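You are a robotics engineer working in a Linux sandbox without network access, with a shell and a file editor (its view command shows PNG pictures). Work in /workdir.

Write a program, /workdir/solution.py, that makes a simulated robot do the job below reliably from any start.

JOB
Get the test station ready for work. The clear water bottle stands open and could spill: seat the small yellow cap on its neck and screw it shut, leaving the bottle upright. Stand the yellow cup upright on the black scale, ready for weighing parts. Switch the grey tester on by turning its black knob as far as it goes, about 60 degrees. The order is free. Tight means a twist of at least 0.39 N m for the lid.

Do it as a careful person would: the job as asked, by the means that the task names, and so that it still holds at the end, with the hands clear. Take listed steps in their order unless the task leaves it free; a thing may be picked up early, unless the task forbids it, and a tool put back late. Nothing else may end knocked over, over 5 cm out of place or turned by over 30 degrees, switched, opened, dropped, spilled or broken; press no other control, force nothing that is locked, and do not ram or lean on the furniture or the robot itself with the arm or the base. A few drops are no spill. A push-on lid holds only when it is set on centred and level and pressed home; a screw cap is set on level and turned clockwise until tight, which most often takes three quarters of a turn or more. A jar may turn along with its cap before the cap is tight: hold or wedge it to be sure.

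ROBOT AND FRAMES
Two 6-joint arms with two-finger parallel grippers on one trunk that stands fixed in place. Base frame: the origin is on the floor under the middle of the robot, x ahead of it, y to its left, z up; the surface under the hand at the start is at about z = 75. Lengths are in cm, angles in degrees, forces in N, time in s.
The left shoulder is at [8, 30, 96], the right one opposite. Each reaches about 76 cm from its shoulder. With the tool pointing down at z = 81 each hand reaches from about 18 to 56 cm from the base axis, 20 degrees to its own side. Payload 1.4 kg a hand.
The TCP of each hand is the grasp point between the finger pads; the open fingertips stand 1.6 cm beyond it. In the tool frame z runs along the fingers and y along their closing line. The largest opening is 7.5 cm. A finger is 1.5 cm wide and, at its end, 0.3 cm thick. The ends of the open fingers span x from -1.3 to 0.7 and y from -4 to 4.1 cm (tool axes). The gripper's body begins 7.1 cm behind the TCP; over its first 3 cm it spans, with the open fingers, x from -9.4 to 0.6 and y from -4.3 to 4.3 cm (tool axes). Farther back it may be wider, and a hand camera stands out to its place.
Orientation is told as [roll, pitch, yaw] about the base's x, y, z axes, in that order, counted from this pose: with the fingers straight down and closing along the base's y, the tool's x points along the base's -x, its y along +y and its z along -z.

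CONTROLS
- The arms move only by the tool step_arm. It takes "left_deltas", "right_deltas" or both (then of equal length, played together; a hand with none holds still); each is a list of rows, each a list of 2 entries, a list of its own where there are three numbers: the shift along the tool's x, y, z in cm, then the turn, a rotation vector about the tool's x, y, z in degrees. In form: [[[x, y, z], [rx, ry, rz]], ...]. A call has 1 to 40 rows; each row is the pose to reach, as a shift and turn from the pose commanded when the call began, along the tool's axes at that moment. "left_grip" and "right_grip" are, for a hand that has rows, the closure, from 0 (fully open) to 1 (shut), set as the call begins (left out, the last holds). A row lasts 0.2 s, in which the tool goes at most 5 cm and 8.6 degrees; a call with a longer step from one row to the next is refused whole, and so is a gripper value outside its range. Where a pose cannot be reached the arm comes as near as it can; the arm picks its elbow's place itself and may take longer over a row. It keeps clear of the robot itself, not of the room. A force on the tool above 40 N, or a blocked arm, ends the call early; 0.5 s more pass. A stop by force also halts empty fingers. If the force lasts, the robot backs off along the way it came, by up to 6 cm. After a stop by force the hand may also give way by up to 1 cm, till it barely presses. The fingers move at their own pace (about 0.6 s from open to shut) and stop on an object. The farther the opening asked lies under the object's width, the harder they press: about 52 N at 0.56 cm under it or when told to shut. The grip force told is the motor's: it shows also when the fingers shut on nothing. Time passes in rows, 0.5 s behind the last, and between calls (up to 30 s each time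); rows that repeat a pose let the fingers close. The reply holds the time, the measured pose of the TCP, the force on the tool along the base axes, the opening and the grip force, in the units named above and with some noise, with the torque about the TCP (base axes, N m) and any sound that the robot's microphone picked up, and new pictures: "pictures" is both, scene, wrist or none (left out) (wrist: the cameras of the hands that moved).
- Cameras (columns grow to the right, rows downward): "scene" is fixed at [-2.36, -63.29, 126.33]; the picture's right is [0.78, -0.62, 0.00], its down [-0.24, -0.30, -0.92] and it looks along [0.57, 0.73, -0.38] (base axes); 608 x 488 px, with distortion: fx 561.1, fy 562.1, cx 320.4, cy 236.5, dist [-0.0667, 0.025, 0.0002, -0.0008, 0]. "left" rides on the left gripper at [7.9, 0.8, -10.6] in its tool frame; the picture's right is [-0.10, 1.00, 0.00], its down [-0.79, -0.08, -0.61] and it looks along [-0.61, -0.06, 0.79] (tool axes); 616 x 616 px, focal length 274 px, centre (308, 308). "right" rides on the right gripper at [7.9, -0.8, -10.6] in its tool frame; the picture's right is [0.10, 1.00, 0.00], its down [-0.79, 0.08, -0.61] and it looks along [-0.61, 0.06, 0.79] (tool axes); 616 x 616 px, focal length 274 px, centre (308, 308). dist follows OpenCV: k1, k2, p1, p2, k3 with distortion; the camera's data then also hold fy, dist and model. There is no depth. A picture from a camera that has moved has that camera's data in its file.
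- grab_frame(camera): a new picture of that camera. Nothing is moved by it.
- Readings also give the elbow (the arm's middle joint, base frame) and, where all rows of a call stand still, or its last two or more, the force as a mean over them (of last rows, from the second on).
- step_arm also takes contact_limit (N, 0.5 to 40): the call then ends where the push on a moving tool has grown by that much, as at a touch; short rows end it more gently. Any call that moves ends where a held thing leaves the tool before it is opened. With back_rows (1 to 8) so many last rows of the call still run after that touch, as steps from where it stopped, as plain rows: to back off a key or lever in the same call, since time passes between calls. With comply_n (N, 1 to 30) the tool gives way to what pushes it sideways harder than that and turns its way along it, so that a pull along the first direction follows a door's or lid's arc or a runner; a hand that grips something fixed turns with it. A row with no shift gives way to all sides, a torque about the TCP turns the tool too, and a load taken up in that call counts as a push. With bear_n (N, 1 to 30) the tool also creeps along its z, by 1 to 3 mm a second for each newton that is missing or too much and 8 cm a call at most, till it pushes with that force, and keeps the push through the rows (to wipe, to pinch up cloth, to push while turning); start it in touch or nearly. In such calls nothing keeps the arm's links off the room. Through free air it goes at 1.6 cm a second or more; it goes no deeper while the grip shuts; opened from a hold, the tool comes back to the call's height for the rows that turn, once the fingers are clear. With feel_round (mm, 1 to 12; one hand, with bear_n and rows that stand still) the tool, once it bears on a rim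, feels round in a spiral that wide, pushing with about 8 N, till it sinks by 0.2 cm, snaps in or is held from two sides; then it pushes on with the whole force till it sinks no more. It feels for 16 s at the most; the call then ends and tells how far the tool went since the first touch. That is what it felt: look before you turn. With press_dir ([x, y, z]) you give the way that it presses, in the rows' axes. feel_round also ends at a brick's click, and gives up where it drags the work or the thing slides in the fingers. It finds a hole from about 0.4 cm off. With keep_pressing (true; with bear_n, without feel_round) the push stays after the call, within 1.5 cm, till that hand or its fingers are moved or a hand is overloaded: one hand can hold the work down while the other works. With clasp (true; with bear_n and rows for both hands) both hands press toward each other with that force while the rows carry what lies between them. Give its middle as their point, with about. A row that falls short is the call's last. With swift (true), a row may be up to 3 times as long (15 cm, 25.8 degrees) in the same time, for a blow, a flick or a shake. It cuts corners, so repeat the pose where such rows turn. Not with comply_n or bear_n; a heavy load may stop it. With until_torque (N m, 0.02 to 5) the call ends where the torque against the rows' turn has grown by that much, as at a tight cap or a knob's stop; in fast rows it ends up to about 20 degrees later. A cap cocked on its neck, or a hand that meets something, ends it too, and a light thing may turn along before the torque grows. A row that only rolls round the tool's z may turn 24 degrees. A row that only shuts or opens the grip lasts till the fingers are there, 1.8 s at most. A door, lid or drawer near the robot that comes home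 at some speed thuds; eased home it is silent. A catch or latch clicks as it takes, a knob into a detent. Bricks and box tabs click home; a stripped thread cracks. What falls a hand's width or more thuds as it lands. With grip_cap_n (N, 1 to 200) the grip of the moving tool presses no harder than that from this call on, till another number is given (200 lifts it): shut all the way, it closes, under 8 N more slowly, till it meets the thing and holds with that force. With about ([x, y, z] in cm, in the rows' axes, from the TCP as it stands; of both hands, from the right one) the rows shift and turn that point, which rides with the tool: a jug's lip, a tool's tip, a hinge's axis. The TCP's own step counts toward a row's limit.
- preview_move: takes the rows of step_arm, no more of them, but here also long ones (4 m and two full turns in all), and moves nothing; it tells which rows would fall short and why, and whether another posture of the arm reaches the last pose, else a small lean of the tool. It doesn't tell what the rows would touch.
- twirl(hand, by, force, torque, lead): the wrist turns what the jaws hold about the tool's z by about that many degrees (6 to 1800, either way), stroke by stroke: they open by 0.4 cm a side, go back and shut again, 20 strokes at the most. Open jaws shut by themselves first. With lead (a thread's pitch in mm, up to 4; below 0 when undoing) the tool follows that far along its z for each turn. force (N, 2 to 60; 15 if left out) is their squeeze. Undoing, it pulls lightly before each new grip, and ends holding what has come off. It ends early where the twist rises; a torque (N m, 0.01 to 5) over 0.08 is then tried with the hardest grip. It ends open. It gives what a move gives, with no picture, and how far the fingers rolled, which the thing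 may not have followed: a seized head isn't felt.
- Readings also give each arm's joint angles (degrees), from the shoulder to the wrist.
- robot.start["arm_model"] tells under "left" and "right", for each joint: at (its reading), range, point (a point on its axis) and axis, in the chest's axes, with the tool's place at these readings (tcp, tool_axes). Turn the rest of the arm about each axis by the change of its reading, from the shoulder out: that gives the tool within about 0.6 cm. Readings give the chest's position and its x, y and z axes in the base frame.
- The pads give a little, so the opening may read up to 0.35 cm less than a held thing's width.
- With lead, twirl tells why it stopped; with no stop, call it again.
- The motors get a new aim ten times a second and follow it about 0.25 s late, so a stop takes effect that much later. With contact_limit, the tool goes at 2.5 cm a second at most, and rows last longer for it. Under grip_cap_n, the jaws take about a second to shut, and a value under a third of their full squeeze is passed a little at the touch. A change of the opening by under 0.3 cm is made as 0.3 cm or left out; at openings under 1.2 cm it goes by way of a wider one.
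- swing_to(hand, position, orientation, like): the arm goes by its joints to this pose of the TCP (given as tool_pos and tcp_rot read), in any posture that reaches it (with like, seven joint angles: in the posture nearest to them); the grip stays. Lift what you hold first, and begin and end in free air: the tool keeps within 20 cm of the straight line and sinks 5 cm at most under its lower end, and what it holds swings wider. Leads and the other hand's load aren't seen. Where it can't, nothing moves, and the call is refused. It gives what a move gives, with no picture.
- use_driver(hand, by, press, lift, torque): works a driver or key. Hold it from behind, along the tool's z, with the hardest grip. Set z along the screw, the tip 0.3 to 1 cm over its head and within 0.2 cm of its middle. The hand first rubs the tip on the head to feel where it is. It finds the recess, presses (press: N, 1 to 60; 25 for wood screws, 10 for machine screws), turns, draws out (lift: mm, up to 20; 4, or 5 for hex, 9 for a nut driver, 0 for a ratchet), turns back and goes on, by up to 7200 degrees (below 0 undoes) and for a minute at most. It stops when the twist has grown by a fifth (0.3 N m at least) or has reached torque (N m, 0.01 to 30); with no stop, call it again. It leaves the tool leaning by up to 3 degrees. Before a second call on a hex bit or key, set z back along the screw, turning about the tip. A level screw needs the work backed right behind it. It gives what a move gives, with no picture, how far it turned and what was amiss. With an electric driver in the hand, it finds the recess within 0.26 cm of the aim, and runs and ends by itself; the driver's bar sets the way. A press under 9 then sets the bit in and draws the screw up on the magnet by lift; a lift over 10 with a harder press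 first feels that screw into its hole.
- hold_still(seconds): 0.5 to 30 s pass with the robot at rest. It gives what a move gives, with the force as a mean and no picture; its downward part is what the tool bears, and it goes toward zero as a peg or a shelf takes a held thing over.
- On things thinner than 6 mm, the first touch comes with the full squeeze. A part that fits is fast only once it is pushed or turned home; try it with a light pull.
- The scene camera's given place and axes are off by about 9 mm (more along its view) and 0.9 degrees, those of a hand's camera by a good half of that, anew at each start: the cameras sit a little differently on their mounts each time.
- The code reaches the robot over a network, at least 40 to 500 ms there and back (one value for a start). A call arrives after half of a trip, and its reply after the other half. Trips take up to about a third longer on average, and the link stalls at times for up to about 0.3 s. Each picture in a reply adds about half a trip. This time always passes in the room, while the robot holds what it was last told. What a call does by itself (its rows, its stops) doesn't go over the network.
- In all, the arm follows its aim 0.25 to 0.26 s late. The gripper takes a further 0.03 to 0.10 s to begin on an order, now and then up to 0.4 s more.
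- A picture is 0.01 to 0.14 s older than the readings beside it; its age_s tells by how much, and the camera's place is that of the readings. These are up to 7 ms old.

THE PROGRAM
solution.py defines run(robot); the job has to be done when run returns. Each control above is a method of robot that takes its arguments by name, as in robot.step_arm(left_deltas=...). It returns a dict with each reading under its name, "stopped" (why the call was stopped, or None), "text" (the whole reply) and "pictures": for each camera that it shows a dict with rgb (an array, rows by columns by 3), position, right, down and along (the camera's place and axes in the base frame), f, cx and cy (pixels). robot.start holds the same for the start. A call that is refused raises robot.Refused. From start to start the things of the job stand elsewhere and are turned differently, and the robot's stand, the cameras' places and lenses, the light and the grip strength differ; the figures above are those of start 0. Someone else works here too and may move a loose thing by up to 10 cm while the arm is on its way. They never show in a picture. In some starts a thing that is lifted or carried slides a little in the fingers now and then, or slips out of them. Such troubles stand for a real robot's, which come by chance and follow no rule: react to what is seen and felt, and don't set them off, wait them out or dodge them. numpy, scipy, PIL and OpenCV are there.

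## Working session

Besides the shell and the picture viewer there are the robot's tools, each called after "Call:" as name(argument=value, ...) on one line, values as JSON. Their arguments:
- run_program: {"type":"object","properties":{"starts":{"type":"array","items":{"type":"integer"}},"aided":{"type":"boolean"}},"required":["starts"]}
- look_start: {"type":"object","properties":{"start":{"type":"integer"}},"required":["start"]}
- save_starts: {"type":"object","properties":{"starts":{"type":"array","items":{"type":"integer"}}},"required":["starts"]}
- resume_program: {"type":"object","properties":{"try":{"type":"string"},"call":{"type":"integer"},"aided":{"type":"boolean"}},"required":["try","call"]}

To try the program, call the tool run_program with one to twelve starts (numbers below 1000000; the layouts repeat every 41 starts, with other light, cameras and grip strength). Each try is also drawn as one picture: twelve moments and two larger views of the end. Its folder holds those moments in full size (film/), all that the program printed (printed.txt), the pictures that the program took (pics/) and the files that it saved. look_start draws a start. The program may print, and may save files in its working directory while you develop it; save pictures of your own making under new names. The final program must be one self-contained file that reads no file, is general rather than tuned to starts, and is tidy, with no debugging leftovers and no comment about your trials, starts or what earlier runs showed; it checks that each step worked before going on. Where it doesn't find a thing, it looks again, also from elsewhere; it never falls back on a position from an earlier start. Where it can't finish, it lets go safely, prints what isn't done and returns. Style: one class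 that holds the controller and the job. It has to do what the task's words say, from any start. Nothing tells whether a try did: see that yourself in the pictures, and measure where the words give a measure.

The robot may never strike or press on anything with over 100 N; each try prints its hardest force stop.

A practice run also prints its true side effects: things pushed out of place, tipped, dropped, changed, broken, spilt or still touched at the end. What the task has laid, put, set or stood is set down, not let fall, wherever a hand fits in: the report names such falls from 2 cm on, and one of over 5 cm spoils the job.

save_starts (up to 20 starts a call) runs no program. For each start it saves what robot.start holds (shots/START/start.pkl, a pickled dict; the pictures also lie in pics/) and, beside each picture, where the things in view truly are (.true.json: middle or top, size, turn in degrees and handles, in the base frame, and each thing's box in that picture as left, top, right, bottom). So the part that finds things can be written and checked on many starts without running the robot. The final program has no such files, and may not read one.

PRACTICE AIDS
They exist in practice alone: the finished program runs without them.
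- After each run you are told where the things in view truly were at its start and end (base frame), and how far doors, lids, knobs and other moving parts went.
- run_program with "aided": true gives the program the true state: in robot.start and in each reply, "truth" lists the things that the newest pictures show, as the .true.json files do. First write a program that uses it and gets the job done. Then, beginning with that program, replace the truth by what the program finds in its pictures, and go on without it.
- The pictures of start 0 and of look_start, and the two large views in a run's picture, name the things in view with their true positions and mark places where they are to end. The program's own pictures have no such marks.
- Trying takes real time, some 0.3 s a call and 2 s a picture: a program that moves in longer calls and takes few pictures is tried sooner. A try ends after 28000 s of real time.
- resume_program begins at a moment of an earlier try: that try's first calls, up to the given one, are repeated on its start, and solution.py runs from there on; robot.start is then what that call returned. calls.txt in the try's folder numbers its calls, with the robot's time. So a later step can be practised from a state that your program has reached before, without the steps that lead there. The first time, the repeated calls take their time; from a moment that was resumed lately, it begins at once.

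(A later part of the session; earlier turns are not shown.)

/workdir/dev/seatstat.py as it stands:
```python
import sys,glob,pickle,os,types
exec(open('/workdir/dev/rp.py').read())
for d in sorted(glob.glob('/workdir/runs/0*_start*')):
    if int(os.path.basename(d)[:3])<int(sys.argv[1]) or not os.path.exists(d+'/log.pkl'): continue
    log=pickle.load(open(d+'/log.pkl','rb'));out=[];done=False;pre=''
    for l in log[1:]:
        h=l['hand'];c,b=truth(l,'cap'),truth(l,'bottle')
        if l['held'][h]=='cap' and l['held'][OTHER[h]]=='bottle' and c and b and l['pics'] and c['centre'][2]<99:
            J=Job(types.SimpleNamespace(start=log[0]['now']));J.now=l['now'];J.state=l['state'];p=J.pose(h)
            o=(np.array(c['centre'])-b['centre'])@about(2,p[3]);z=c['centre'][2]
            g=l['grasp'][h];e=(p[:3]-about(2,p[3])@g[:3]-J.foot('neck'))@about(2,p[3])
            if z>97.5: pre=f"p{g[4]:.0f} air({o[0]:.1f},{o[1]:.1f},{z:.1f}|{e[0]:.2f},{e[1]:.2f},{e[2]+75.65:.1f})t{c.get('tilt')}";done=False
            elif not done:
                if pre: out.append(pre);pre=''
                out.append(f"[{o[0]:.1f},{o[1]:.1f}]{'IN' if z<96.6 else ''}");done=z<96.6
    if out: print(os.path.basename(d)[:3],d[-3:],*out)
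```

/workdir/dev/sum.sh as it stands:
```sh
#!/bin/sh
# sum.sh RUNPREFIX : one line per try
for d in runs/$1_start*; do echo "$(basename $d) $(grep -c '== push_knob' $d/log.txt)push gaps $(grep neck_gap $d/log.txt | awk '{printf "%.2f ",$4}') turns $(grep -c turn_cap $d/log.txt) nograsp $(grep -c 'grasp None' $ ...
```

Call:
run_program(starts=[279,280,260,275,246,254,257,262], aided=true)

```text
start 279: the program ran to its end; ended at 305 s after 145 calls; force stops 0; side effects: none; picture: runs/036_start279/film.png
truly, at the start (base frame, cm): plastic cup middle [47.5, -13.1, 80.0], turned 123.0 degrees; bench scale pan top [75.8, -17.0, 76.8], turned -90.0 degrees; tester power knob middle [72.1, 2.8, 79.0], turned to 0.0 degrees (shut 0.0, open 60.0); water bottle middle [35.4, -12.0, 85.6], turned 145.0 degrees; switch wire middle [43.6, 32.3, 75.1]; first switch lever middle [40.0, 37.1, 75.3], turned to -0.0 degrees (shut 0.0, open 16.0); micro switch middle [40.0, 38.5, 75.3], turned -90.0 degrees; micro switch middle [46.1, 38.2, 75.4], turned -91.0 degrees; lid middle [45.0, 14.0, 75.6], turned -90.0 degrees; test switch middle [60.0, -28.5, 75.3], turned -90.0 degrees; switch wire middle [43.2, 50.3, 75.1]; switch wire middle [47.0, 49.4, 75.2]; switch wire middle [45.8, 50.7, 75.3]; black wire middle [62.4, 26.1, 75.3]; ferrite core middle [63.1, 34.0, 75.7], turned -87.0 degrees; black wire middle [62.1, 39.9, 75.4]
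truly, at the end (base frame, cm): plastic cup middle [76.1, -17.0, 81.8], turned 76.0 degrees; bench scale pan top [75.8, -17.0, 76.8], turned -90.0 degrees; tester power knob middle [72.1, 2.8, 79.0], turned to 60.0 degrees (shut 0.0, open 60.0); water bottle middle [35.0, -12.3, 85.6], turned 136.0 degrees; lid middle [35.0, -12.3, 96.0], turned 58.0 degrees; micro switch middle [40.0, 38.5, 75.3], turned -90.0 degrees; switch wire middle [43.6, 32.3, 75.1]; micro switch middle [46.1, 38.2, 75.4], turned -91.0 degrees; switch wire middle [43.2, 50.3, 75.1]; switch wire middle [45.8, 50.7, 75.3]; switch wire middle [47.0, 49.4, 75.2]; test switch middle [60.0, -28.5, 75.3], turned -90.0 degrees; batch card middle [62.0, -44.0, 75.1], turned -86.0 degrees; black wire middle [62.4, 26.1, 75.3]
truly, parts that move: tester power knob turns from 0 (shut) to 60 (open) degrees: 0 at the start, 0 to 60 on the way, 60 at the end; first switch lever turns from 0 (shut) to 16 (open) degrees: -0 at the start, -0 to -0 on the way, -0 at the end; bench scale tare button slides from 0 (shut) to 2 (open) mm: -0 at the start, -0 to -0 on the way, -0 at the end; test switch lever turns from 0 (shut) to 16 (open) degrees: -0 at the start, -0 to -0 on the way, -0 at the end; tenth switch lever turns from 0 (shut) to 16 (open) degrees: -0 at the start, -0 to -0 on the way, -0 at the end; fourteenth switch lever turns from 0 (shut) to 16 (open) degrees: -0 at the start, -0 to -0 on the way, -0 at the end
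The test station is ready.

start 280: the program ran to its end; ended at 391 s after 181 calls; force stops 0; side effects: none; picture: runs/036_start280/film.png
truly, at the start (base frame, cm): plastic cup middle [47.1, -21.0, 80.0], turned -158.0 degrees; bench scale pan top [80.8, -12.0, 76.8], turned -90.0 degrees; tester power knob middle [77.1, 7.8, 79.0], turned to 0.0 degrees (shut 0.0, open 60.0); water bottle middle [38.7, -6.8, 85.6], turned 55.0 degrees; switch wire middle [48.6, 37.3, 75.1]; first switch lever middle [45.0, 42.1, 75.3], turned to -0.0 degrees (shut 0.0, open 16.0); micro switch middle [45.0, 43.5, 75.3], turned -90.0 degrees; lid middle [50.0, 19.0, 75.6], turned -90.0 degrees; micro switch middle [51.1, 43.2, 75.4], turned -91.0 degrees; test switch middle [65.0, -23.5, 75.3], turned -90.0 degrees; switch wire middle [48.2, 55.3, 75.1]; switch wire middle [52.0, 54.4, 75.2]; plug block middle [66.7, 23.8, 75.7], turned -91.0 degrees; black wire middle [67.4, 31.1, 75.3]; switch wire middle [50.8, 55.7, 75.3]; batch card middle [67.0, -39.0, 75.1], turned -86.0 degrees
truly, at the end (base frame, cm): plastic cup middle [77.5, -12.7, 81.8], turned -178.0 degrees; bench scale pan top [80.8, -12.0, 76.8], turned -90.0 degrees; tester power knob middle [77.1, 7.8, 79.0], turned to 60.0 degrees (shut 0.0, open 60.0); water bottle middle [39.1, -6.8, 85.6], turned 53.0 degrees; micro switch middle [45.0, 43.5, 75.3], turned -90.0 degrees; lid middle [39.1, -6.8, 96.0], turned -37.0 degrees; switch wire middle [48.6, 37.3, 75.1]; micro switch middle [51.1, 43.2, 75.4], turned -91.0 degrees; switch wire middle [48.2, 55.3, 75.1]; switch wire middle [50.8, 55.7, 75.3]; switch wire middle [52.0, 54.4, 75.2]
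truly, parts that move: tester power knob turns from 0 (shut) to 60 (open) degrees: 0 at the start, 0 to 60 on the way, 60 at the end; first switch lever turns from 0 (shut) to 16 (open) degrees: -0 at the start, -0 to -0 on the way, -0 at the end; bench scale tare button slides from 0 (shut) to 2 (open) mm: -0 at the start, -0 to -0 on the way, -0 at the end; tenth switch lever turns from 0 (shut) to 16 (open) degrees: -0 at the start, -0 to -0 on the way, -0 at the end; test switch lever turns from 0 (shut) to 16 (open) degrees: -0 at the start, -0 to -0 on the way, -0 at the end
Trouble: it found no way there; nothing moved.
The test station is ready.

start 260: the program ran to its end; ended at 314 s after 145 calls; force stops 0; side effects: none; picture: runs/036_start260/film.png
truly, at the start (base frame, cm): plastic cup middle [42.4, 0.1, 80.0], turned -147.0 degrees; bench scale pan top [62.8, -23.2, 76.8], turned -135.0 degrees; tester power knob middle [74.2, -6.6, 79.0], turned to 0.0 degrees (shut 0.0, open 60.0); water bottle middle [52.0, 12.0, 85.6], turned 142.0 degrees; batch card middle [33.9, -32.5, 75.1], turned -131.0 degrees; rubber stamp middle [43.8, -39.6, 78.9], turned -125.0 degrees; test switch lever middle [42.5, -21.2, 75.3], turned to -0.0 degrees (shut 0.0, open 16.0); marker pen middle [49.5, -32.5, 75.9], turned -50.0 degrees; test switch middle [43.5, -20.2, 75.3], turned -135.0 degrees; bench scale tare button middle [51.5, -19.7, 76.9], slid to -0.0 (shut 0.0, open 0.2); sponge middle [38.2, -49.5, 76.6]; ink pad middle [25.3, -42.6, 75.8], turned -135.0 degrees; bench scale middle [61.5, -21.9, 75.9], turned -135.0 degrees; switch wire middle [54.2, -10.7, 75.1]; switch wire middle [52.9, -9.4, 75.1]; lid middle [62.9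, 20.5, 75.6], turned -135.0 degrees
truly, at the end (base frame, cm): plastic cup middle [63.5, -23.1, 81.8], turned -170.0 degrees; bench scale pan top [62.8, -23.2, 76.8], turned -135.0 degrees; tester power knob middle [74.2, -6.6, 79.0], turned to 60.0 degrees (shut 0.0, open 60.0); water bottle middle [52.1, 11.8, 85.6], turned 127.0 degrees; ink pad middle [25.3, -42.6, 75.8], turned -135.0 degrees; batch card middle [33.9, -32.5, 75.1], turned -131.0 degrees; rubber stamp middle [43.8, -39.6, 78.9], turned -125.0 degrees; sponge middle [38.2, -49.5, 76.6]; pliers middle [24.0, -54.0, 75.8], turned -40.0 degrees; marker pen middle [49.5, -32.5, 75.9], turned -50.0 degrees; lid middle [52.1, 11.8, 96.0], turned -31.0 degrees; test switch lever middle [42.5, -21.2, 75.3], turned to -0.0 degrees (shut 0.0, open 16.0); test switch middle [43.5, -20.2, 75.3], turned -135.0 degrees; bench scale tare button middle [51.5, -19.7, 76.9], slid to -0.0 (shut 0.0, open 0.2); parts bin middle [49.1, -66.1, 81.2], turned -135.0 degrees; parts bin middle [61.9, -53.4, 81.2], turned -135.0 degrees
truly, parts that move: tester power knob turns from 0 (shut) to 60 (open) degrees: 0 at the start, 0 to 60 on the way, 60 at the end; test switch lever turns from 0 (shut) to 16 (open) degrees: -0 at the start, -0 to -0 on the way, -0 at the end; bench scale tare button slides from 0 (shut) to 2 (open) mm: -0 at the start, -0 to -0 on the way, -0 at the end
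The test station is ready.

start 275: the program ran to its end; ended at 662 s after 356 calls; force stops 0; side effects: none; picture: runs/036_start275/film.png
truly, at the start (base frame, cm): plastic cup middle [40.2, -10.5, 80.0], turned -134.0 degrees; bench scale pan top [65.8, 3.0, 76.8], turned -90.0 degrees; tester power knob middle [62.1, 22.8, 79.0], turned to 0.0 degrees (shut 0.0, open 60.0); water bottle middle [24.3, 14.4, 85.6], turned 91.0 degrees; lid middle [35.0, 34.0, 75.6], turned -90.0 degrees; thin wire end middle [34.7, 39.8, 75.1], turned -79.0 degrees; ink pad middle [53.0, -37.2, 75.8], turned -90.0 degrees; batch card middle [52.0, -24.0, 75.1], turned -86.0 degrees; plug block middle [51.7, 38.8, 75.7], turned -91.0 degrees; plug block middle [55.3, 39.3, 75.4], turned -86.0 degrees; black wire middle [52.4, 46.1, 75.3]; plug block middle [59.4, 38.8, 75.4], turned -91.0 degrees; red wire middle [54.1, 46.4, 75.3]; test switch lever middle [50.0, -9.9, 75.3], turned to -0.0 degrees (shut 0.0, open 16.0); switch wire middle [33.6, 52.3, 75.1]; test switch middle [50.0, -8.5, 75.3], turned -90.0 degrees
truly, at the end (base frame, cm): plastic cup middle [66.6, 3.4, 81.8], turned -130.0 degrees; bench scale pan top [65.8, 3.0, 76.8], turned -90.0 degrees; tester power knob middle [62.1, 22.8, 79.0], turned to 60.0 degrees (shut 0.0, open 60.0); water bottle middle [24.5, 15.0, 85.6], turned 91.0 degrees; lid middle [24.5, 15.0, 96.0], turned -13.0 degrees; switch wire middle [33.6, 52.3, 75.1]; micro switch middle [30.0, 58.5, 75.3], turned -90.0 degrees; micro switch middle [36.1, 58.2, 75.4], turned -91.0 degrees; ink pad middle [53.0, -37.2, 75.8], turned -90.0 degrees; plug block middle [51.7, 38.8, 75.7], turned -91.0 degrees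; black wire middle [52.4, 46.1, 75.3]; plug block middle [55.3, 39.3, 75.4], turned -86.0 degrees; red wire middle [54.1, 46.4, 75.3]; batch card middle [52.0, -24.0, 75.1], turned -86.0 degrees; ferrite core middle [53.1, 54.0, 75.7], turned -87.0 degrees; plug block middle [59.4, 38.8, 75.4], turned -91.0 degrees
truly, parts that move: tester power knob turns from 0 (shut) to 60 (open) degrees: 0 at the start, 0 to 60 on the way, 60 at the end; test switch lever turns from 0 (shut) to 16 (open) degrees: -0 at the start, -0 to -0 on the way, -0 at the end; first switch lever turns from 0 (shut) to 16 (open) degrees: -0 at the start, -0 to -0 on the way, -0 at the end; bench scale tare button slides from 0 (shut) to 2 (open) mm: -0 at the start, -0 to -0 on the way, -0 at the end; tenth switch lever turns from 0 (shut) to 16 (open) degrees: -0 at the start, -0 to -0 on the way, -0 at the end
Trouble: the cap does not sink on the neck.
Trouble: it found no way there; nothing moved.
Trouble: the cap does not sink on the neck.
The test station is ready.

start 246: the program ran to its end; ended at 335 s after 153 calls; force stops 0; side effects: none; picture: runs/036_start246/film.png
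truly, at the start (base frame, cm): plastic cup middle [36.9, -5.9, 80.0], turned -5.0 degrees; bench scale pan top [62.8, -23.2, 76.8], turned -135.0 degrees; tester power knob middle [74.2, -6.6, 79.0], turned to 0.0 degrees (shut 0.0, open 60.0); water bottle middle [60.7, 9.7, 85.6], turned -34.0 degrees; batch card middle [33.9, -32.5, 75.1], turned -131.0 degrees; rubber stamp middle [43.8, -39.6, 78.9], turned -125.0 degrees; test switch lever middle [42.5, -21.2, 75.3], turned to -0.0 degrees (shut 0.0, open 16.0); marker pen middle [49.5, -32.5, 75.9], turned -50.0 degrees; test switch middle [43.5, -20.2, 75.3], turned -135.0 degrees; bench scale tare button middle [51.5, -19.7, 76.9], slid to -0.0 (shut 0.0, open 0.2); sponge middle [38.2, -49.5, 76.6]; ink pad middle [25.3, -42.6, 75.8], turned -135.0 degrees; bench scale middle [61.5, -21.9, 75.9], turned -135.0 degrees; switch wire middle [54.2, -10.7, 75.1]; switch wire middle [52.9, -9.4, 75.1]; lid middle [62.9, 20.5, 75.6], turned -135.0 degrees
truly, at the end (base frame, cm): plastic cup middle [63.4, -23.2, 81.8], turned -39.0 degrees; bench scale pan top [62.8, -23.2, 76.8], turned -135.0 degrees; tester power knob middle [74.2, -6.6, 79.0], turned to 60.0 degrees (shut 0.0, open 60.0); water bottle middle [60.8, 9.7, 85.6], turned -40.0 degrees; ink pad middle [25.3, -42.6, 75.8], turned -135.0 degrees; batch card middle [33.9, -32.5, 75.1], turned -131.0 degrees; rubber stamp middle [43.8, -39.6, 78.9], turned -125.0 degrees; sponge middle [38.2, -49.5, 76.6]; pliers middle [24.0, -54.0, 75.8], turned -40.0 degrees; marker pen middle [49.5, -32.5, 75.9], turned -50.0 degrees; test switch lever middle [42.5, -21.2, 75.3], turned to -0.0 degrees (shut 0.0, open 16.0); test switch middle [43.5,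 -20.2, 75.3], turned -135.0 degrees; bench scale tare button middle [51.5, -19.7, 76.9], slid to -0.0 (shut 0.0, open 0.2); lid middle [60.8, 9.7, 96.0], turned 26.0 degrees; parts bin middle [49.1, -66.1, 81.2], turned -135.0 degrees; parts bin middle [61.9, -53.4, 81.2], turned -135.0 degrees
truly, parts that move: tester power knob turns from 0 (shut) to 60 (open) degrees: 0 at the start, 0 to 60 on the way, 60 at the end; test switch lever turns from 0 (shut) to 16 (open) degrees: -0 at the start, -0 to -0 on the way, -0 at the end; bench scale tare button slides from 0 (shut) to 2 (open) mm: -0 at the start, -0 to -0 on the way, -0 at the end
The test station is ready.

start 254: the program ran to its end; ended at 316 s after 156 calls; force stops 0; side effects: none; picture: runs/036_start254/film.png
truly, at the start (base frame, cm): plastic cup middle [42.7, 2.3, 80.0], turned -92.0 degrees; bench scale pan top [62.8, -23.2, 76.8], turned -135.0 degrees; tester power knob middle [74.2, -6.6, 79.0], turned to 0.0 degrees (shut 0.0, open 60.0); water bottle middle [55.2, 13.7, 85.6], turned 73.0 degrees; batch card middle [33.9, -32.5, 75.1], turned -131.0 degrees; rubber stamp middle [43.8, -39.6, 78.9], turned -125.0 degrees; marker pen middle [49.5, -32.5, 75.9], turned -50.0 degrees; test switch lever middle [42.5, -21.2, 75.3], turned to -0.0 degrees (shut 0.0, open 16.0); test switch middle [43.5, -20.2, 75.3], turned -135.0 degrees; bench scale tare button middle [51.5, -19.7, 76.9], slid to -0.0 (shut 0.0, open 0.2); sponge middle [38.2, -49.5, 76.6]; ink pad middle [25.3, -42.6, 75.8], turned -135.0 degrees; bench scale middle [61.5, -21.9, 75.9], turned -135.0 degrees; switch wire middle [54.2, -10.7, 75.1]; switch wire middle [52.9, -9.4, 75.1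]; lid middle [62.9, 20.5, 75.6], turned -135.0 degrees
truly, at the end (base frame, cm): plastic cup middle [63.7, -23.2, 81.8], turned -128.0 degrees; bench scale pan top [62.8, -23.2, 76.8], turned -135.0 degrees; tester power knob middle [74.2, -6.6, 79.0], turned to 60.0 degrees (shut 0.0, open 60.0); water bottle middle [54.7, 13.0, 85.6], turned 52.0 degrees; ink pad middle [25.3, -42.6, 75.8], turned -135.0 degrees; batch card middle [33.9, -32.5, 75.1], turned -131.0 degrees; rubber stamp middle [43.8, -39.6, 78.9], turned -125.0 degrees; sponge middle [38.2, -49.5, 76.6]; pliers middle [24.0, -54.0, 75.8], turned -40.0 degrees; marker pen middle [49.5, -32.5, 75.9], turned -50.0 degrees; test switch lever middle [42.5, -21.2, 75.3], turned to -0.0 degrees (shut 0.0, open 16.0); lid middle [54.7, 13.0, 96.0], turned -12.0 degrees; test switch middle [43.5, -20.2, 75.3], turned -135.0 degrees; bench scale tare button middle [51.5, -19.7, 76.9], slid to -0.0 (shut 0.0, open 0.2); parts bin middle [49.1, -66.1, 81.2], turned -135.0 degrees; parts bin middle [61.9, -53.4, 81.2], turned -135.0 degrees
truly, parts that move: tester power knob turns from 0 (shut) to 60 (open) degrees: 0 at the start, 0 to 60 on the way, 60 at the end; test switch lever turns from 0 (shut) to 16 (open) degrees: -0 at the start, -0 to -0 on the way, -0 at the end; bench scale tare button slides from 0 (shut) to 2 (open) mm: -0 at the start, -0 to -0 on the way, -0 at the end; tenth switch lever turns from 0 (shut) to 16 (open) degrees: -0 at the start, -0 to -0 on the way, -0 at the end
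The test station is ready.

start 257: the program ran to its end; ended at 1151 s after 357 calls; force stops 0; side effects: none; picture: runs/036_start257/film.png
truly, at the start (base frame, cm): plastic cup middle [43.2, -3.6, 80.0], turned 76.0 degrees; bench scale pan top [59.3, -26.7, 76.8], turned -135.0 degrees; tester power knob middle [70.7, -10.1, 79.0], turned to 0.0 degrees (shut 0.0, open 60.0); water bottle middle [52.3, 7.6, 85.6], turned -50.0 degrees; test switch lever middle [39.0, -24.7, 75.3], turned to -0.0 degrees (shut 0.0, open 16.0); test switch middle [39.9, -23.7, 75.3], turned -135.0 degrees; marker pen middle [46.0, -36.1, 75.9], turned -50.0 degrees; bench scale tare button middle [48.0, -23.3, 76.9], slid to -0.0 (shut 0.0, open 0.2); rubber stamp middle [40.3, -43.1, 78.9], turned -125.0 degrees; batch card middle [30.4, -36.1, 75.1], turned -131.0 degrees; bench scale middle [58.0, -25.5, 75.9], turned -135.0 degrees; switch wire middle [50.7, -14.2, 75.1]; switch wire middle [49.4, -12.9, 75.1]; sponge middle [34.6, -53.0, 76.6]; lid middle [59.4, 17.0, 75.6], turned -135.0 degrees; ink pad middle [21.8, -46.1, 75.8], turned -135.0 degrees
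truly, at the end (base frame, cm): plastic cup middle [59.9, -26.8, 81.8], turned 55.0 degrees; bench scale pan top [59.3, -26.7, 76.8], turned -135.0 degrees; tester power knob middle [70.7, -10.1, 79.0], turned to 60.0 degrees (shut 0.0, open 60.0); water bottle middle [52.2, 7.5, 85.6], turned -52.0 degrees; rubber stamp middle [40.3, -43.1, 78.9], turned -125.0 degrees; batch card middle [30.4, -36.1, 75.1], turned -131.0 degrees; ink pad middle [21.8, -46.1, 75.8], turned -135.0 degrees; sponge middle [34.6, -53.0, 76.6]; marker pen middle [46.0, -36.1, 75.9], turned -50.0 degrees; test switch lever middle [39.0, -24.7, 75.3], turned to -0.0 degrees (shut 0.0, open 16.0); test switch middle [39.9, -23.7, 75.3], turned -135.0 degrees; bench scale tare button middle [48.0, -23.3, 76.9], slid to -0.0 (shut 0.0, open 0.2); pliers middle [20.4, -57.6, 75.8], turned -40.0 degrees; lid middle [52.2, 7.5, 96.2], turned -138.0 degrees; bench scale middle [58.0, -25.5, 75.9], turned -135.0 degrees; switch wire middle [50.7, -14.2, 75.1]
truly, parts that move: tester power knob turns from 0 (shut) to 60 (open) degrees: 0 at the start, 0 to 60 on the way, 60 at the end; test switch lever turns from 0 (shut) to 16 (open) degrees: -0 at the start, -0 to -0 on the way, -0 at the end; bench scale tare button slides from 0 (shut) to 2 (open) mm: -0 at the start, -0 to -0 on the way, -0 at the end; first switch lever turns from 0 (shut) to 16 (open) degrees: -0 at the start, -0 to -0 on the way, -0 at the end
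Trouble: the fingers have missed the neck.
Trouble: the cap is nowhere to be seen.
Trouble: the cap is nowhere to be seen.
Trouble: the cap is nowhere to be seen.
Trouble: the cap is nowhere to be seen.
Trouble: the cap is nowhere to be seen.
Trouble: the cap is nowhere to be seen.
Trouble: the cap is nowhere to be seen.
Not done: the bottle is not shut.

start 262: the program ran to its end; ended at 356 s after 161 calls; force stops 0; side effects: none; picture: runs/036_start262/film.png
truly, at the start (base frame, cm): plastic cup middle [26.0, -12.7, 80.0], turned -69.0 degrees; bench scale pan top [59.3, -26.7, 76.8], turned -135.0 degrees; tester power knob middle [70.7, -10.1, 79.0], turned to 0.0 degrees (shut 0.0, open 60.0); water bottle middle [50.7, 24.0, 85.6], turned -68.0 degrees; test switch lever middle [39.0, -24.7, 75.3], turned to -0.0 degrees (shut 0.0, open 16.0); test switch middle [39.9, -23.7, 75.3], turned -135.0 degrees; marker pen middle [46.0, -36.1, 75.9], turned -50.0 degrees; bench scale tare button middle [48.0, -23.3, 76.9], slid to -0.0 (shut 0.0, open 0.2); rubber stamp middle [40.3, -43.1, 78.9], turned -125.0 degrees; batch card middle [30.4, -36.1, 75.1], turned -131.0 degrees; bench scale middle [58.0, -25.5, 75.9], turned -135.0 degrees; switch wire middle [50.7, -14.2, 75.1]; switch wire middle [49.4, -12.9, 75.1]; sponge middle [34.6, -53.0, 76.6]; ink pad middle [21.8, -46.1, 75.8], turned -135.0 degrees; lid middle [59.4, 17.0, 75.6], turned -135.0 degrees
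truly, at the end (base frame, cm): plastic cup middle [60.1, -26.8, 81.8], turned -122.0 degrees; bench scale pan top [59.3, -26.7, 76.8], turned -135.0 degrees; tester power knob middle [70.7, -10.1, 79.0], turned to 60.0 degrees (shut 0.0, open 60.0); water bottle middle [50.7, 23.7, 85.6], turned -70.0 degrees; lid middle [50.7, 23.7, 96.0], turned -108.0 degrees; rubber stamp middle [40.3, -43.1, 78.9], turned -125.0 degrees; batch card middle [30.4, -36.1, 75.1], turned -131.0 degrees; ink pad middle [21.8, -46.1, 75.8], turned -135.0 degrees; sponge middle [34.6, -53.0, 76.6]; marker pen middle [46.0, -36.1, 75.9], turned -50.0 degrees; test switch lever middle [39.0, -24.7, 75.3], turned to -0.0 degrees (shut 0.0, open 16.0); test switch middle [39.9, -23.7, 75.3], turned -135.0 degrees; pliers middle [20.4, -57.6, 75.8], turned -40.0 degrees; bench scale tare button middle [48.0, -23.3, 76.9], slid to -0.0 (shut 0.0, open 0.2); bench scale middle [58.0, -25.5, 75.9], turned -135.0 degrees; switch wire middle [50.7, -14.2, 75.1]
truly, parts that move: tester power knob turns from 0 (shut) to 60 (open) degrees: 0 at the start, 0 to 60 on the way, 60 at the end; test switch lever turns from 0 (shut) to 16 (open) degrees: -0 at the start, -0 to -0 on the way, -0 at the end; bench scale tare button slides from 0 (shut) to 2 (open) mm: -0 at the start, -0 to -0 on the way, -0 at the end; tenth switch lever turns from 0 (shut) to 16 (open) degrees: -0 at the start, -0 to -0 on the way, -0 at the end; first switch lever turns from 0 (shut) to 16 (open) degrees: -0 at the start, -0 to -0 on the way, -0 at the end
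The test station is ready.
```

```bash
cd /workdir && dev/sum.sh 036; python3 dev/seatstat.py 36
```

```text
036_start246 1push gaps 0.52 0.44 0.20  turns 4 nograsp 0   TEXT 144 ["left hand out of reach, approached as far as the arm can: row 1 (row 1: the a; cpu 24 calls 153
036_start254 1push gaps 0.48 0.44 0.20  turns 4 nograsp 0 EVENT cap moved [55.6 13.7 96.1] -> [54.7 13. 96. ] tilt 0 calls 145 150; cpu 25 calls 156
036_start257 1push gaps 0.52 0.44  turns 0 nograsp 1 !! tighten the fingers have missed the neck;!! search the cap is nowhere to be seen;!! search the cap is nowhere to be seen;!! search the cap is nowhere to be seen;!! search the cap is nowhere to be seen;!! search the cap is nowhere to be seen;!! search the cap is nowhere to be seen;!! search the cap is nowhere to be seen; cpu 70 calls 357
036_start260 1push gaps 0.52 0.40 0.24  turns 4 nograsp 0  cpu 26 calls 145
036_start262 1push gaps 0.52 0.44 0.20  turns 4 nograsp 0  cpu 24 calls 161
036_start275 1push gaps 1.20 1.08 1.40 0.96 1.20 1.32 1.44 1.28 1.28 1.20 0.84 0.68 0.40 0.24  turns 5 nograsp 5   TEXT 94 ["left hand out of reach, approached as far as the arm can: row 4 (row 4: the ar;  TEXT 96 ["left hand out of reach, approached as far as the arm can: row 1 (row 1: the ar;  TEXT 105 ["left hand out of reach, approached as far as the arm can: row 4 (row 4: the a;  TEXT 107 ["left hand out of reach, approached as far as the arm can: row 1 (row 1: the a;  TEXT 118 ["left hand out of reach, approached as far as the arm can: row 1 (row 1: the a;  TEXT 120 ["left hand out of reach, approached as far as the arm can: row 2 (row 2: the a;  TEXT 122 ["left hand out of reach, approached as far as the arm can: row 2 (row 2: the a;  TEXT 124 ["left hand out of reach, approached as far as the arm can: row 1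 (row 1: the a;  TEXT 126 ["left hand out of reach, approached as far as the arm can: row 1 (row 1: the a;  TEXT 138 ["left hand out of reach, approached as far as the arm can: row 14 (row 14: the;  TEXT 140 ["left hand out of reach, approached as far as the arm can: row 1 (row 1: the a;!! seat_cap the cap does not sink on the neck;  TEXT 165 ["left hand out of reach, approached as far as the arm can: row 5 (row 5: the a;  TEXT 167 ["left hand out of reach, approached as far as the arm can: row 1 (row 1: the a;  TEXT 176 ["left hand out of reach, approached as far as the arm can: row 3 (row 3: the a;  TEXT 178 ["left hand out of reach, approached as far as the arm can: row 1 (row 1: the a;  TEXT 211 ["left hand out of reach, approached as far as the arm can: row 2 (row 2: the a;  TEXT 213 ["left hand out of reach, approached as far as the arm can: row 1 (row 1: the a;  TEXT 215 ["left hand out of reach, approached as far as the arm can: row 1 (row 1: the a;  TEXT 217 ["left hand out of reach, approached as far as the arm can: row 1 (row 1: the a;  TEXT 219 ["left hand out of reach, approached as far as the arm can: row 1 (row 1: the a;  TEXT 231 ["left hand out of reach, approached as far as the arm can: row 4 (row 4: the a;  TEXT 233 ["left hand out of reach, approached as far as the arm can: row 1 (row 1: the a;  TEXT 242 ["left hand out of reach, approached as far as the arm can: row 3 (row 3: the a;  TEXT 244 ["left hand out of reach, approached as far as the arm can: row 1 (row 1: the a;  TEXT 254 ["left hand out of reach, approached as far as the arm can: row 2 (row 2: the a;  TEXT 256 ["left hand out of reach, approached as far as the arm can: row 1 (row 1: the a;!! seat_cap the cap does not sink on the neck;  TEXT 285 ["left hand out of reach, approached as far as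 the arm can: row 4 (row 4: the a;  TEXT 287 ["left hand out of reach, approached as far as the arm can: row 1 (row 1: the a;  TEXT 295 ["left hand out of reach, approached as far as the arm can: row 5 (row 5: the a;  TEXT 297 ["left hand out of reach, approached as far as the arm can: row 1 (row 1: the a;EVENT cap moved [24.6 14.7 96. ] -> [24.9 15.5 96.1] tilt 2 calls 338 345; cpu 36 calls 356
036_start279 1push gaps 0.52 0.40 0.24  turns 4 nograsp 0  cpu 21 calls 145
036_start280 1push gaps 0.48 0.44 0.24  turns 4 nograsp 0  cpu 24 calls 181
036 246 p53 air(-0.5,-0.1,97.9|-0.10,0.01,98.1)t1 [0.1,-0.1]IN
036 254 p53 air(-0.2,0.3,98.0|0.00,-0.03,98.1)t3 [0.0,-0.1]IN
036 257 p52 air(-0.1,0.2,97.9|-0.02,0.09,98.0)t1 [0.1,0.0]IN
036 260 p43 air(0.0,-0.1,98.0|0.05,-0.08,98.1)t1 [0.1,0.0]IN
036 262 p52 air(-0.3,-0.0,98.1|0.02,-0.01,98.1)t2 [-0.0,0.1]IN
036 275 p42 air(-0.2,-0.2,97.9|-0.00,-0.01,98.0)t0 [-1.1,0.0] p42 air(-0.1,0.2,97.7|-0.03,0.11,98.1)t2 [-1.1,0.0] p42 air(-0.1,0.2,97.7|-0.08,0.02,98.1)t3 [-0.8,0.1] p44 air(-0.1,-0.1,97.9|-0.10,-0.04,98.1)t2 [-0.9,-0.0] p44 air(-0.1,-0.2,97.9|-0.06,-0.10,98.0)t1 [-0.7,-0.2] p44 air(-0.1,-0.1,97.9|-0.13,0.00,98.1)t1 [-0.8,0.1] p44 air(0.0,0.0,98.0|-0.05,0.05,98.2)t1 [-0.8,0.1] p44 air(0.2,0.1,97.9|0.00,-0.00,98.2)t1 [-0.7,0.1] p44 air(0.3,0.1,97.8|-0.04,0.12,98.1)t1 [-0.6,0.2] p44 air(0.3,0.1,97.8|-0.07,0.05,98.1)t3 [-0.6,-0.0] p44 air(0.1,0.2,97.7|-0.06,-0.03,98.0)t2 [-0.7,0.1] p44 air(0.3,-0.2,97.8|-0.01,-0.11,98.1)t2 [-0.6,0.1] [0.1,0.0]IN
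036 279 p42 air(-0.3,-0.1,98.0|0.02,-0.03,98.2)t0 [0.0,0.0]IN
036 280 p44 air(-0.1,0.1,98.0|0.02,0.03,98.1)t2 [0.0,0.0]IN
```

```bash
cd /workdir && awk '/== seat_cap/{f=1} f' runs/036_start257/log.txt | grep -v "route" | sed 's/  */ /g' | cut -c1-190 | sed -n 9,40p; grep -h TEXT runs/036_start275/log.txt runs/036_start246/log.txt | sed 's/^ *TEXT [0-9]* //; s/[0-9.]\+/N/g' | sort | uniq -c | sort -rn | cut -c1-420 | head -5; tail -5 runs/036_start280/printed.txt; grep -n "swing" runs/036_start280/calls.txt
```

```text
94 233s go l [51.7 8. 98.9 -20.7 52.4 0.4] miss [0.01 0.06 -0.08] [0.1 -0.1 0.1] F [1 0 0] Tz 0.05 0.09 gap 3.06 
95 look l neck[0.21 -0.27] | neck:1.0:7 neck:1.0:15
 true cap [52.2, 7.8, 97.9] -73.0 1 
 true bottle [52.2, 7.6, 85.7] -51.0 0 
95 grasp cap sup [1.] [0.55] centre [0.3 -0.33 1.2 ] was [0.32 -0.34 1.18] true [0.5 0.16 1.05] turn [0.9 1.9 -0.4]
96 239s go l [50.7 8.3 98.4 -20.5 63. 1. ] miss [-0.03 0.01 0.03] [0.4 -0.1 0.3] F [5 -2 1] Tz -0.04 0.04 gap 3.06 
97 241s go l [50.9 8.4 97.8 -20.9 63.3 0.6] miss [0.13 0.03 0.24] [-0. 0.3 -0. ] F [-2 0 2] Tz 0.02 0.05 gap 3.06 
98 248s go l [52. 7.6 97.4 -21.5 53.7 0.2] miss [0.36 -0.42 0.69] [-0.6 1.6 -0.6] F [5 -3 1] Tz -0.04 0.0 gap 3.06 
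99 neck_gap 0.1s 0.52 
100 253s go l [52.5 7.9 97.2 -86.3 53.9 -0.4] miss [-0.05 -0.29 0.89] [0.4 1.6 0.4] F [-9 0 -1] Tz 0.06 -0.07 gap 3.06 
101 neck_gap 0.1s 0.44 
== tighten left 52.08306288178066 -20.900448555923234 -85.90044855592323
102 256s grip l 4.5 -> 4.45 0.2
103 look l neck[0.21 -0.16] | neck:1.0:8 neck:1.0:8
 true cap [52.5, 7.5, 96.3] -138.0 1 
 true bottle [52.4, 7.5, 85.7] -52.0 1 
104 260s go l [51.8 7.7 96.1 -20.9 51.8 -0.1] miss [-0.07 0.03 -0.06] [-0. -0.3 -0.1] F [-3 2 -2] Tz -0.09 -0.04 gap 4.45 
105 look l neck[10.55 -3.47] | neck:0.9:120 neck:0.9:123 neck:0.9:20 neck:0.9:44
 true cap [52.4, 7.5, 96.2] -138.0 1 
 true bottle [52.3, 7.5, 85.7] -52.0 1 
106 266s go l [62.1 4.2 96. -21.1 52.1 -0.1] miss [0.04 -0.11 -0.28] [-0.2 -0. -0.1] F [-8 3 -2] Tz 0.08 -0.03 gap 4.45 
107 268s go l [62.2 4.4 96.6 -20.6 52.5 0.2] miss [0.07 0.1 0.37] [0.3 0.3 0.1] F [5 -2 0] Tz -0.02 -0.01 gap 4.45 
108 269s go l [61.8 4.6 95.5 -21.1 51. 0.1] miss [-0.31 0.22 -0.87] [-0.2 -1.1 0.1] F [-5 2 0] Tz 0.09 0.01 gap 4.45 
109 271s go l [62.1 4.3 96.1 -20.8 52.4 0. ] miss [-0.04 -0.05 -0.2 ] [0.2 -0.2 -0. ] F [4 -1 -2] Tz -0.03 0.02 gap 4.45 
110 272s grip l 2.6 -> 2.65 0.0
!! tighten the fingers have missed the neck
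== let_go left
111 273s grip l 4.5 -> 4.45 0.1
112 276s go l [62.2 4.2 100.5 -20.8 53.3 -0. ] miss [-0.04 -0. -0.14] [0.1 -0.1 0.1] F [-4 2 -1] Tz -0.02 0.0 gap 4.45 
== let_go right
113 277s grip r 7.5 -> 7.5 0.1
114 280s go r [44.3 4.5 86.5 20.1 85.6 -0.1] miss [-0.09 -0.11 -0.23] [-0.1 -0.2 -0.3] F [4 2 -5] Tz 0.04 0.0 gap 7.5 
     30 ["left hand out of reach, approached as far as the arm can: row N (row N: the arm would meet the robot's body; short by N cm and N degrees)"]
      2 ['heard: click']
      1 ["left hand out of reach, approached as far as the arm can: row N (row N: the arm can't take that pose from this posture; short by N cm and N degrees)"]
Trouble: it found no way there; nothing moved.
The test station is ready.
```

```bash
cd /workdir; wc -l src/*.py; cat src/a_geom.py
```

```text
  183 src/a_geom.py
  328 src/b_see.py
  274 src/c_job.py
  300 src/d_move.py
  357 src/e_steps.py
 1442 total
"""Caps the water bottle, stands the cup on the scale and switches the tester on."""
import itertools

import cv2
import numpy as np
from scipy.ndimage import map_coordinates
from scipy.sparse.csgraph import dijkstra
from scipy.spatial.transform import Rotation

# Lengths are in cm, angles in degrees, forces in N.
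SIDE = {"left": 1, "right": -1}
OTHER = {"left": "right", "right": "left"}
TABLE = 75.0
UP = np.array([0.0, 0.0, 1.0])

# An arm's joints in the order: base yaw, shoulder, elbow, wrist pitch, wrist yaw, roll.
UPPER_ARM, FOREARM, WRIST_LINK = 26.4, np.array([24.5, 0.0, 6.0]), 7.4
TCP_FROM_WRIST = np.array([4.4, 0.0, 16.63])
JOINT_LOW = np.array([-140.0, -80.0, 31.0, -85.0, -85.0, -114.0])
JOINT_HIGH = np.array([140.0, 112.0, 165.0, 85.0, 85.0, 114.0])
JOINT_SPARE = np.array([6.0, 5.0, 1.5, 2.0, 2.0, 3.0])  # what a move may take beyond the range that is planned with
STIFFNESS = np.array([1.4, 1.4, 1.4, 0.6, 0.6, 0.6])  # N m for each degree that a joint is held back
TOOL_DOWN = np.diag([-1.0, 1.0, -1.0])
TOOL_ON_WRIST = np.array([[0.0, 0.0, 1.0], [0.0, 1.0, 0.0], [-1.0, 0.0, 0.0]])

# Spheres that fill the hand, as tool x, y, z and radius; a finger's y counts from its pad.
FINGER = np.array(
    [(x, r, z, r) for z, r, xs in (
        (1.25, 0.35, (0.3, -0.6)), (0.1, 0.4, (0.3, -0.8, -1.9)), (-1.5, 0.55, (0.15, -1.8, -3.6)),
        (-3.2, 0.9, (-0.2, -2.7, -5.2)), (-5.3, 1.3, (-0.6, -3.0, -5.5, -8.1))) for x in xs])
HAND_BODY = np.array(
    [(x, y, -8.2, 1.7) for x in (-1.0, -4.4, -7.8) for y in (-2.8, 0.0, 2.8)]
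    + [(-4.4, 0.0, z, 3.2) for z in (-11.5, -15.0, -18.0)]
    + [(8.0, 0.8, -10.9, 1.6), (5.0, 0.5, -12.0, 1.1), (2.0, 0.2, -12.5, 1.1)])


def norm(v, **options):
    return np.linalg.norm(v, axis=-1, **options)


def unit(v):
    return v / (norm(v, keepdims=True) + 1e-12)


def wrap(angle):
    return (angle + 180.0) % 360.0 - 180.0


def bearing(v):
    return np.degrees(np.arctan2(v[..., 1], v[..., 0]))


def about(axis, angle):
    """Rotation matrices about the x, y or z axis (0, 1, 2) for any array of angles."""
    angle = np.radians(angle)
    i, j = (axis + 1) % 3, (axis + 2) % 3
    out = np.zeros(np.shape(angle) + (3, 3))
    out[..., axis, axis] = 1.0
    out[..., i, i] = out[..., j, j] = np.cos(angle)
    out[..., j, i] = np.sin(angle)
    out[..., i, j] = -np.sin(angle)
    return out


def rotation(vector):
    return Rotation.from_rotvec(np.array(vector, float), degrees=True).as_matrix()


def rotvec(matrix):
    return Rotation.from_matrix(matrix).as_rotvec(degrees=True)


def flip(matrix):
    return np.swapaxes(matrix, -1, -2)


def facing(heading, pitch, roll=0.0):
    """The tool leaning by pitch from straight down toward heading, rolled about its own z."""
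    return about(2, heading) @ about(1, -np.asarray(pitch, float)) @ TOOL_DOWN @ about(2, roll)


def axes_of(poses):
    """A pose is the TCP's x, y, z with the tool's heading, pitch and roll."""
    return facing(poses[..., 3], poses[..., 4], poses[..., 5])


def pose_of(tcp, axes):
    heading, pitch = bearing(axes[:, 2]), np.degrees(np.arccos(np.clip(-axes[2, 2], -1, 1)))
    return np.r_[tcp, heading, pitch, bearing(facing(heading, pitch).T @ axes[:, 0])]


def posed(point, angles, tool_point=(0.0, 0.0, 0.0)):
    """The poses with these headings, pitches and rolls that put a point of the tool on a point in the room."""
    angles = np.asarray(angles, float)
    axes = facing(angles[..., 0], angles[..., 1], angles[..., 2])
    tcp = point - (axes @ np.asarray(tool_point)[..., None])[..., 0]
    return np.concatenate([tcp, np.broadcast_to(angles, tcp.shape)], -1)


def shifted(poses, shift):
    shift = np.asarray(shift, float)
    return poses + np.concatenate([shift, np.zeros_like(shift)], -1)


def placed(grasp, foot, heading):
    """The poses with these headings in which a hand has this grasp of a round thing standing at foot."""
    heading = np.asarray(heading, float)
    tcp = foot + about(2, heading) @ grasp[:3]
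    return np.concatenate([tcp, np.broadcast_to(grasp[3:] + heading[..., None] * [1, 0, 0], tcp.shape)], -1)


def grasp_of(pose, foot):
    """A grasp is the hand's pose as seen from the thing's foot, with the heading taken out."""
    return np.r_[(pose[:3] - foot) @ about(2, pose[3]), 0.0, pose[4:]]


def change(start, goal):
    step = goal - start
    return np.concatenate([step[..., :3], wrap(step[..., 3:])], -1)


def span(step):
    """The length of a change of pose, with four degrees for a centimetre."""
    return norm(step * [1, 1, 1, 0.25, 0.25, 0.25])


def arm_base(hand):
    return np.array([6.0, 30.0 * SIDE[hand], 96.0])


def forward(hand, q):
    """The TCP, the tool's axes and the points of the arm for any array of joint angles."""
    frame = about(2, q[..., 0])
    shoulder = arm_base(hand) + 2.0 * frame[..., 0]
    frame = frame @ about(1, q[..., 1])
    elbow = shoulder + UPPER_ARM * frame[..., 2]
    frame = frame @ about(1, q[..., 2] - 90.0)
    knuckle = elbow + frame @ FOREARM
    frame = frame @ about(1, q[..., 3])
    wrist = knuckle + WRIST_LINK * frame[..., 0]
    axes = frame @ about(2, q[..., 4]) @ about(0, q[..., 5]) @ TOOL_ON_WRIST
    return wrist + axes @ TCP_FROM_WRIST, axes, (shoulder, elbow, knuckle, wrist, wrist + 4.5 * frame[..., 2])


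def inverse(hand, tcp, axes):
    """Joint angles for any array of poses; beyond its length the arm points there with too straight an elbow."""
    wrist = tcp - axes @ TCP_FROM_WRIST - arm_base(hand)
    yaw = bearing(wrist)
    local = about(2, -yaw) @ axes @ TOOL_ON_WRIST.T
    dip = np.arctan2(-local[..., 2, 0], local[..., 0, 0])
    out = norm(wrist[..., :2]) - 2.0 - WRIST_LINK * np.cos(dip)
    rise = wrist[..., 2] + WRIST_LINK * np.sin(dip)
    fore = norm(FOREARM)
    cos_bend = np.clip((out ** 2 + rise ** 2 - UPPER_ARM ** 2 - fore ** 2) / (2 * UPPER_ARM * fore), -1, 0.985)
    bend = np.arccos(cos_bend)
    shoulder = np.degrees(np.arctan2(out, rise) - np.arctan2(fore * np.sin(bend), UPPER_ARM + fore * cos_bend))
    elbow = np.degrees(bend + np.arctan2(FOREARM[2], FOREARM[0]))
    return np.stack([yaw, shoulder, elbow, wrap(np.degrees(dip) - shoulder - elbow + 90.0),
                     np.degrees(np.arcsin(np.clip(local[..., 1, 0], -1, 1))),
                     np.degrees(np.arctan2(-local[..., 1, 2], local[..., 1, 1]))], -1)


def joint_slack(q):
    return np.minimum(q - JOINT_LOW, JOINT_HIGH - q).min(-1)


def dead_band(q):
    """How far each joint trails its aim; the shoulder's friction grows with the arm's reach."""
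    tcp, _, (shoulder, elbow, _, wrist, _) = forward("left", q)
    load = norm((elbow + 1.5 * wrist + 0.5 * tcp - 3 * shoulder)[:2]) / 150
    return np.array([0.18, max(0.45, 1.5 * load - 0.2), 0.5, 0.3, 0.32, 0.29])


def box_distance(points, origin, heading, low, high):
    local = (points - origin) @ about(2, heading)
    beyond = np.maximum(np.array(low) - local, local - np.array(high))
    return norm(np.maximum(beyond, 0)) + np.minimum(beyond.max(-1), 0)


def post_distance(points, foot, radius, height):
    beyond = np.stack([norm(points[..., :2] - foot[:2]) - radius, points[..., 2] - foot[2] - height], -1)
    return norm(np.maximum(beyond, 0)) + np.minimum(beyond.max(-1), 0)
```

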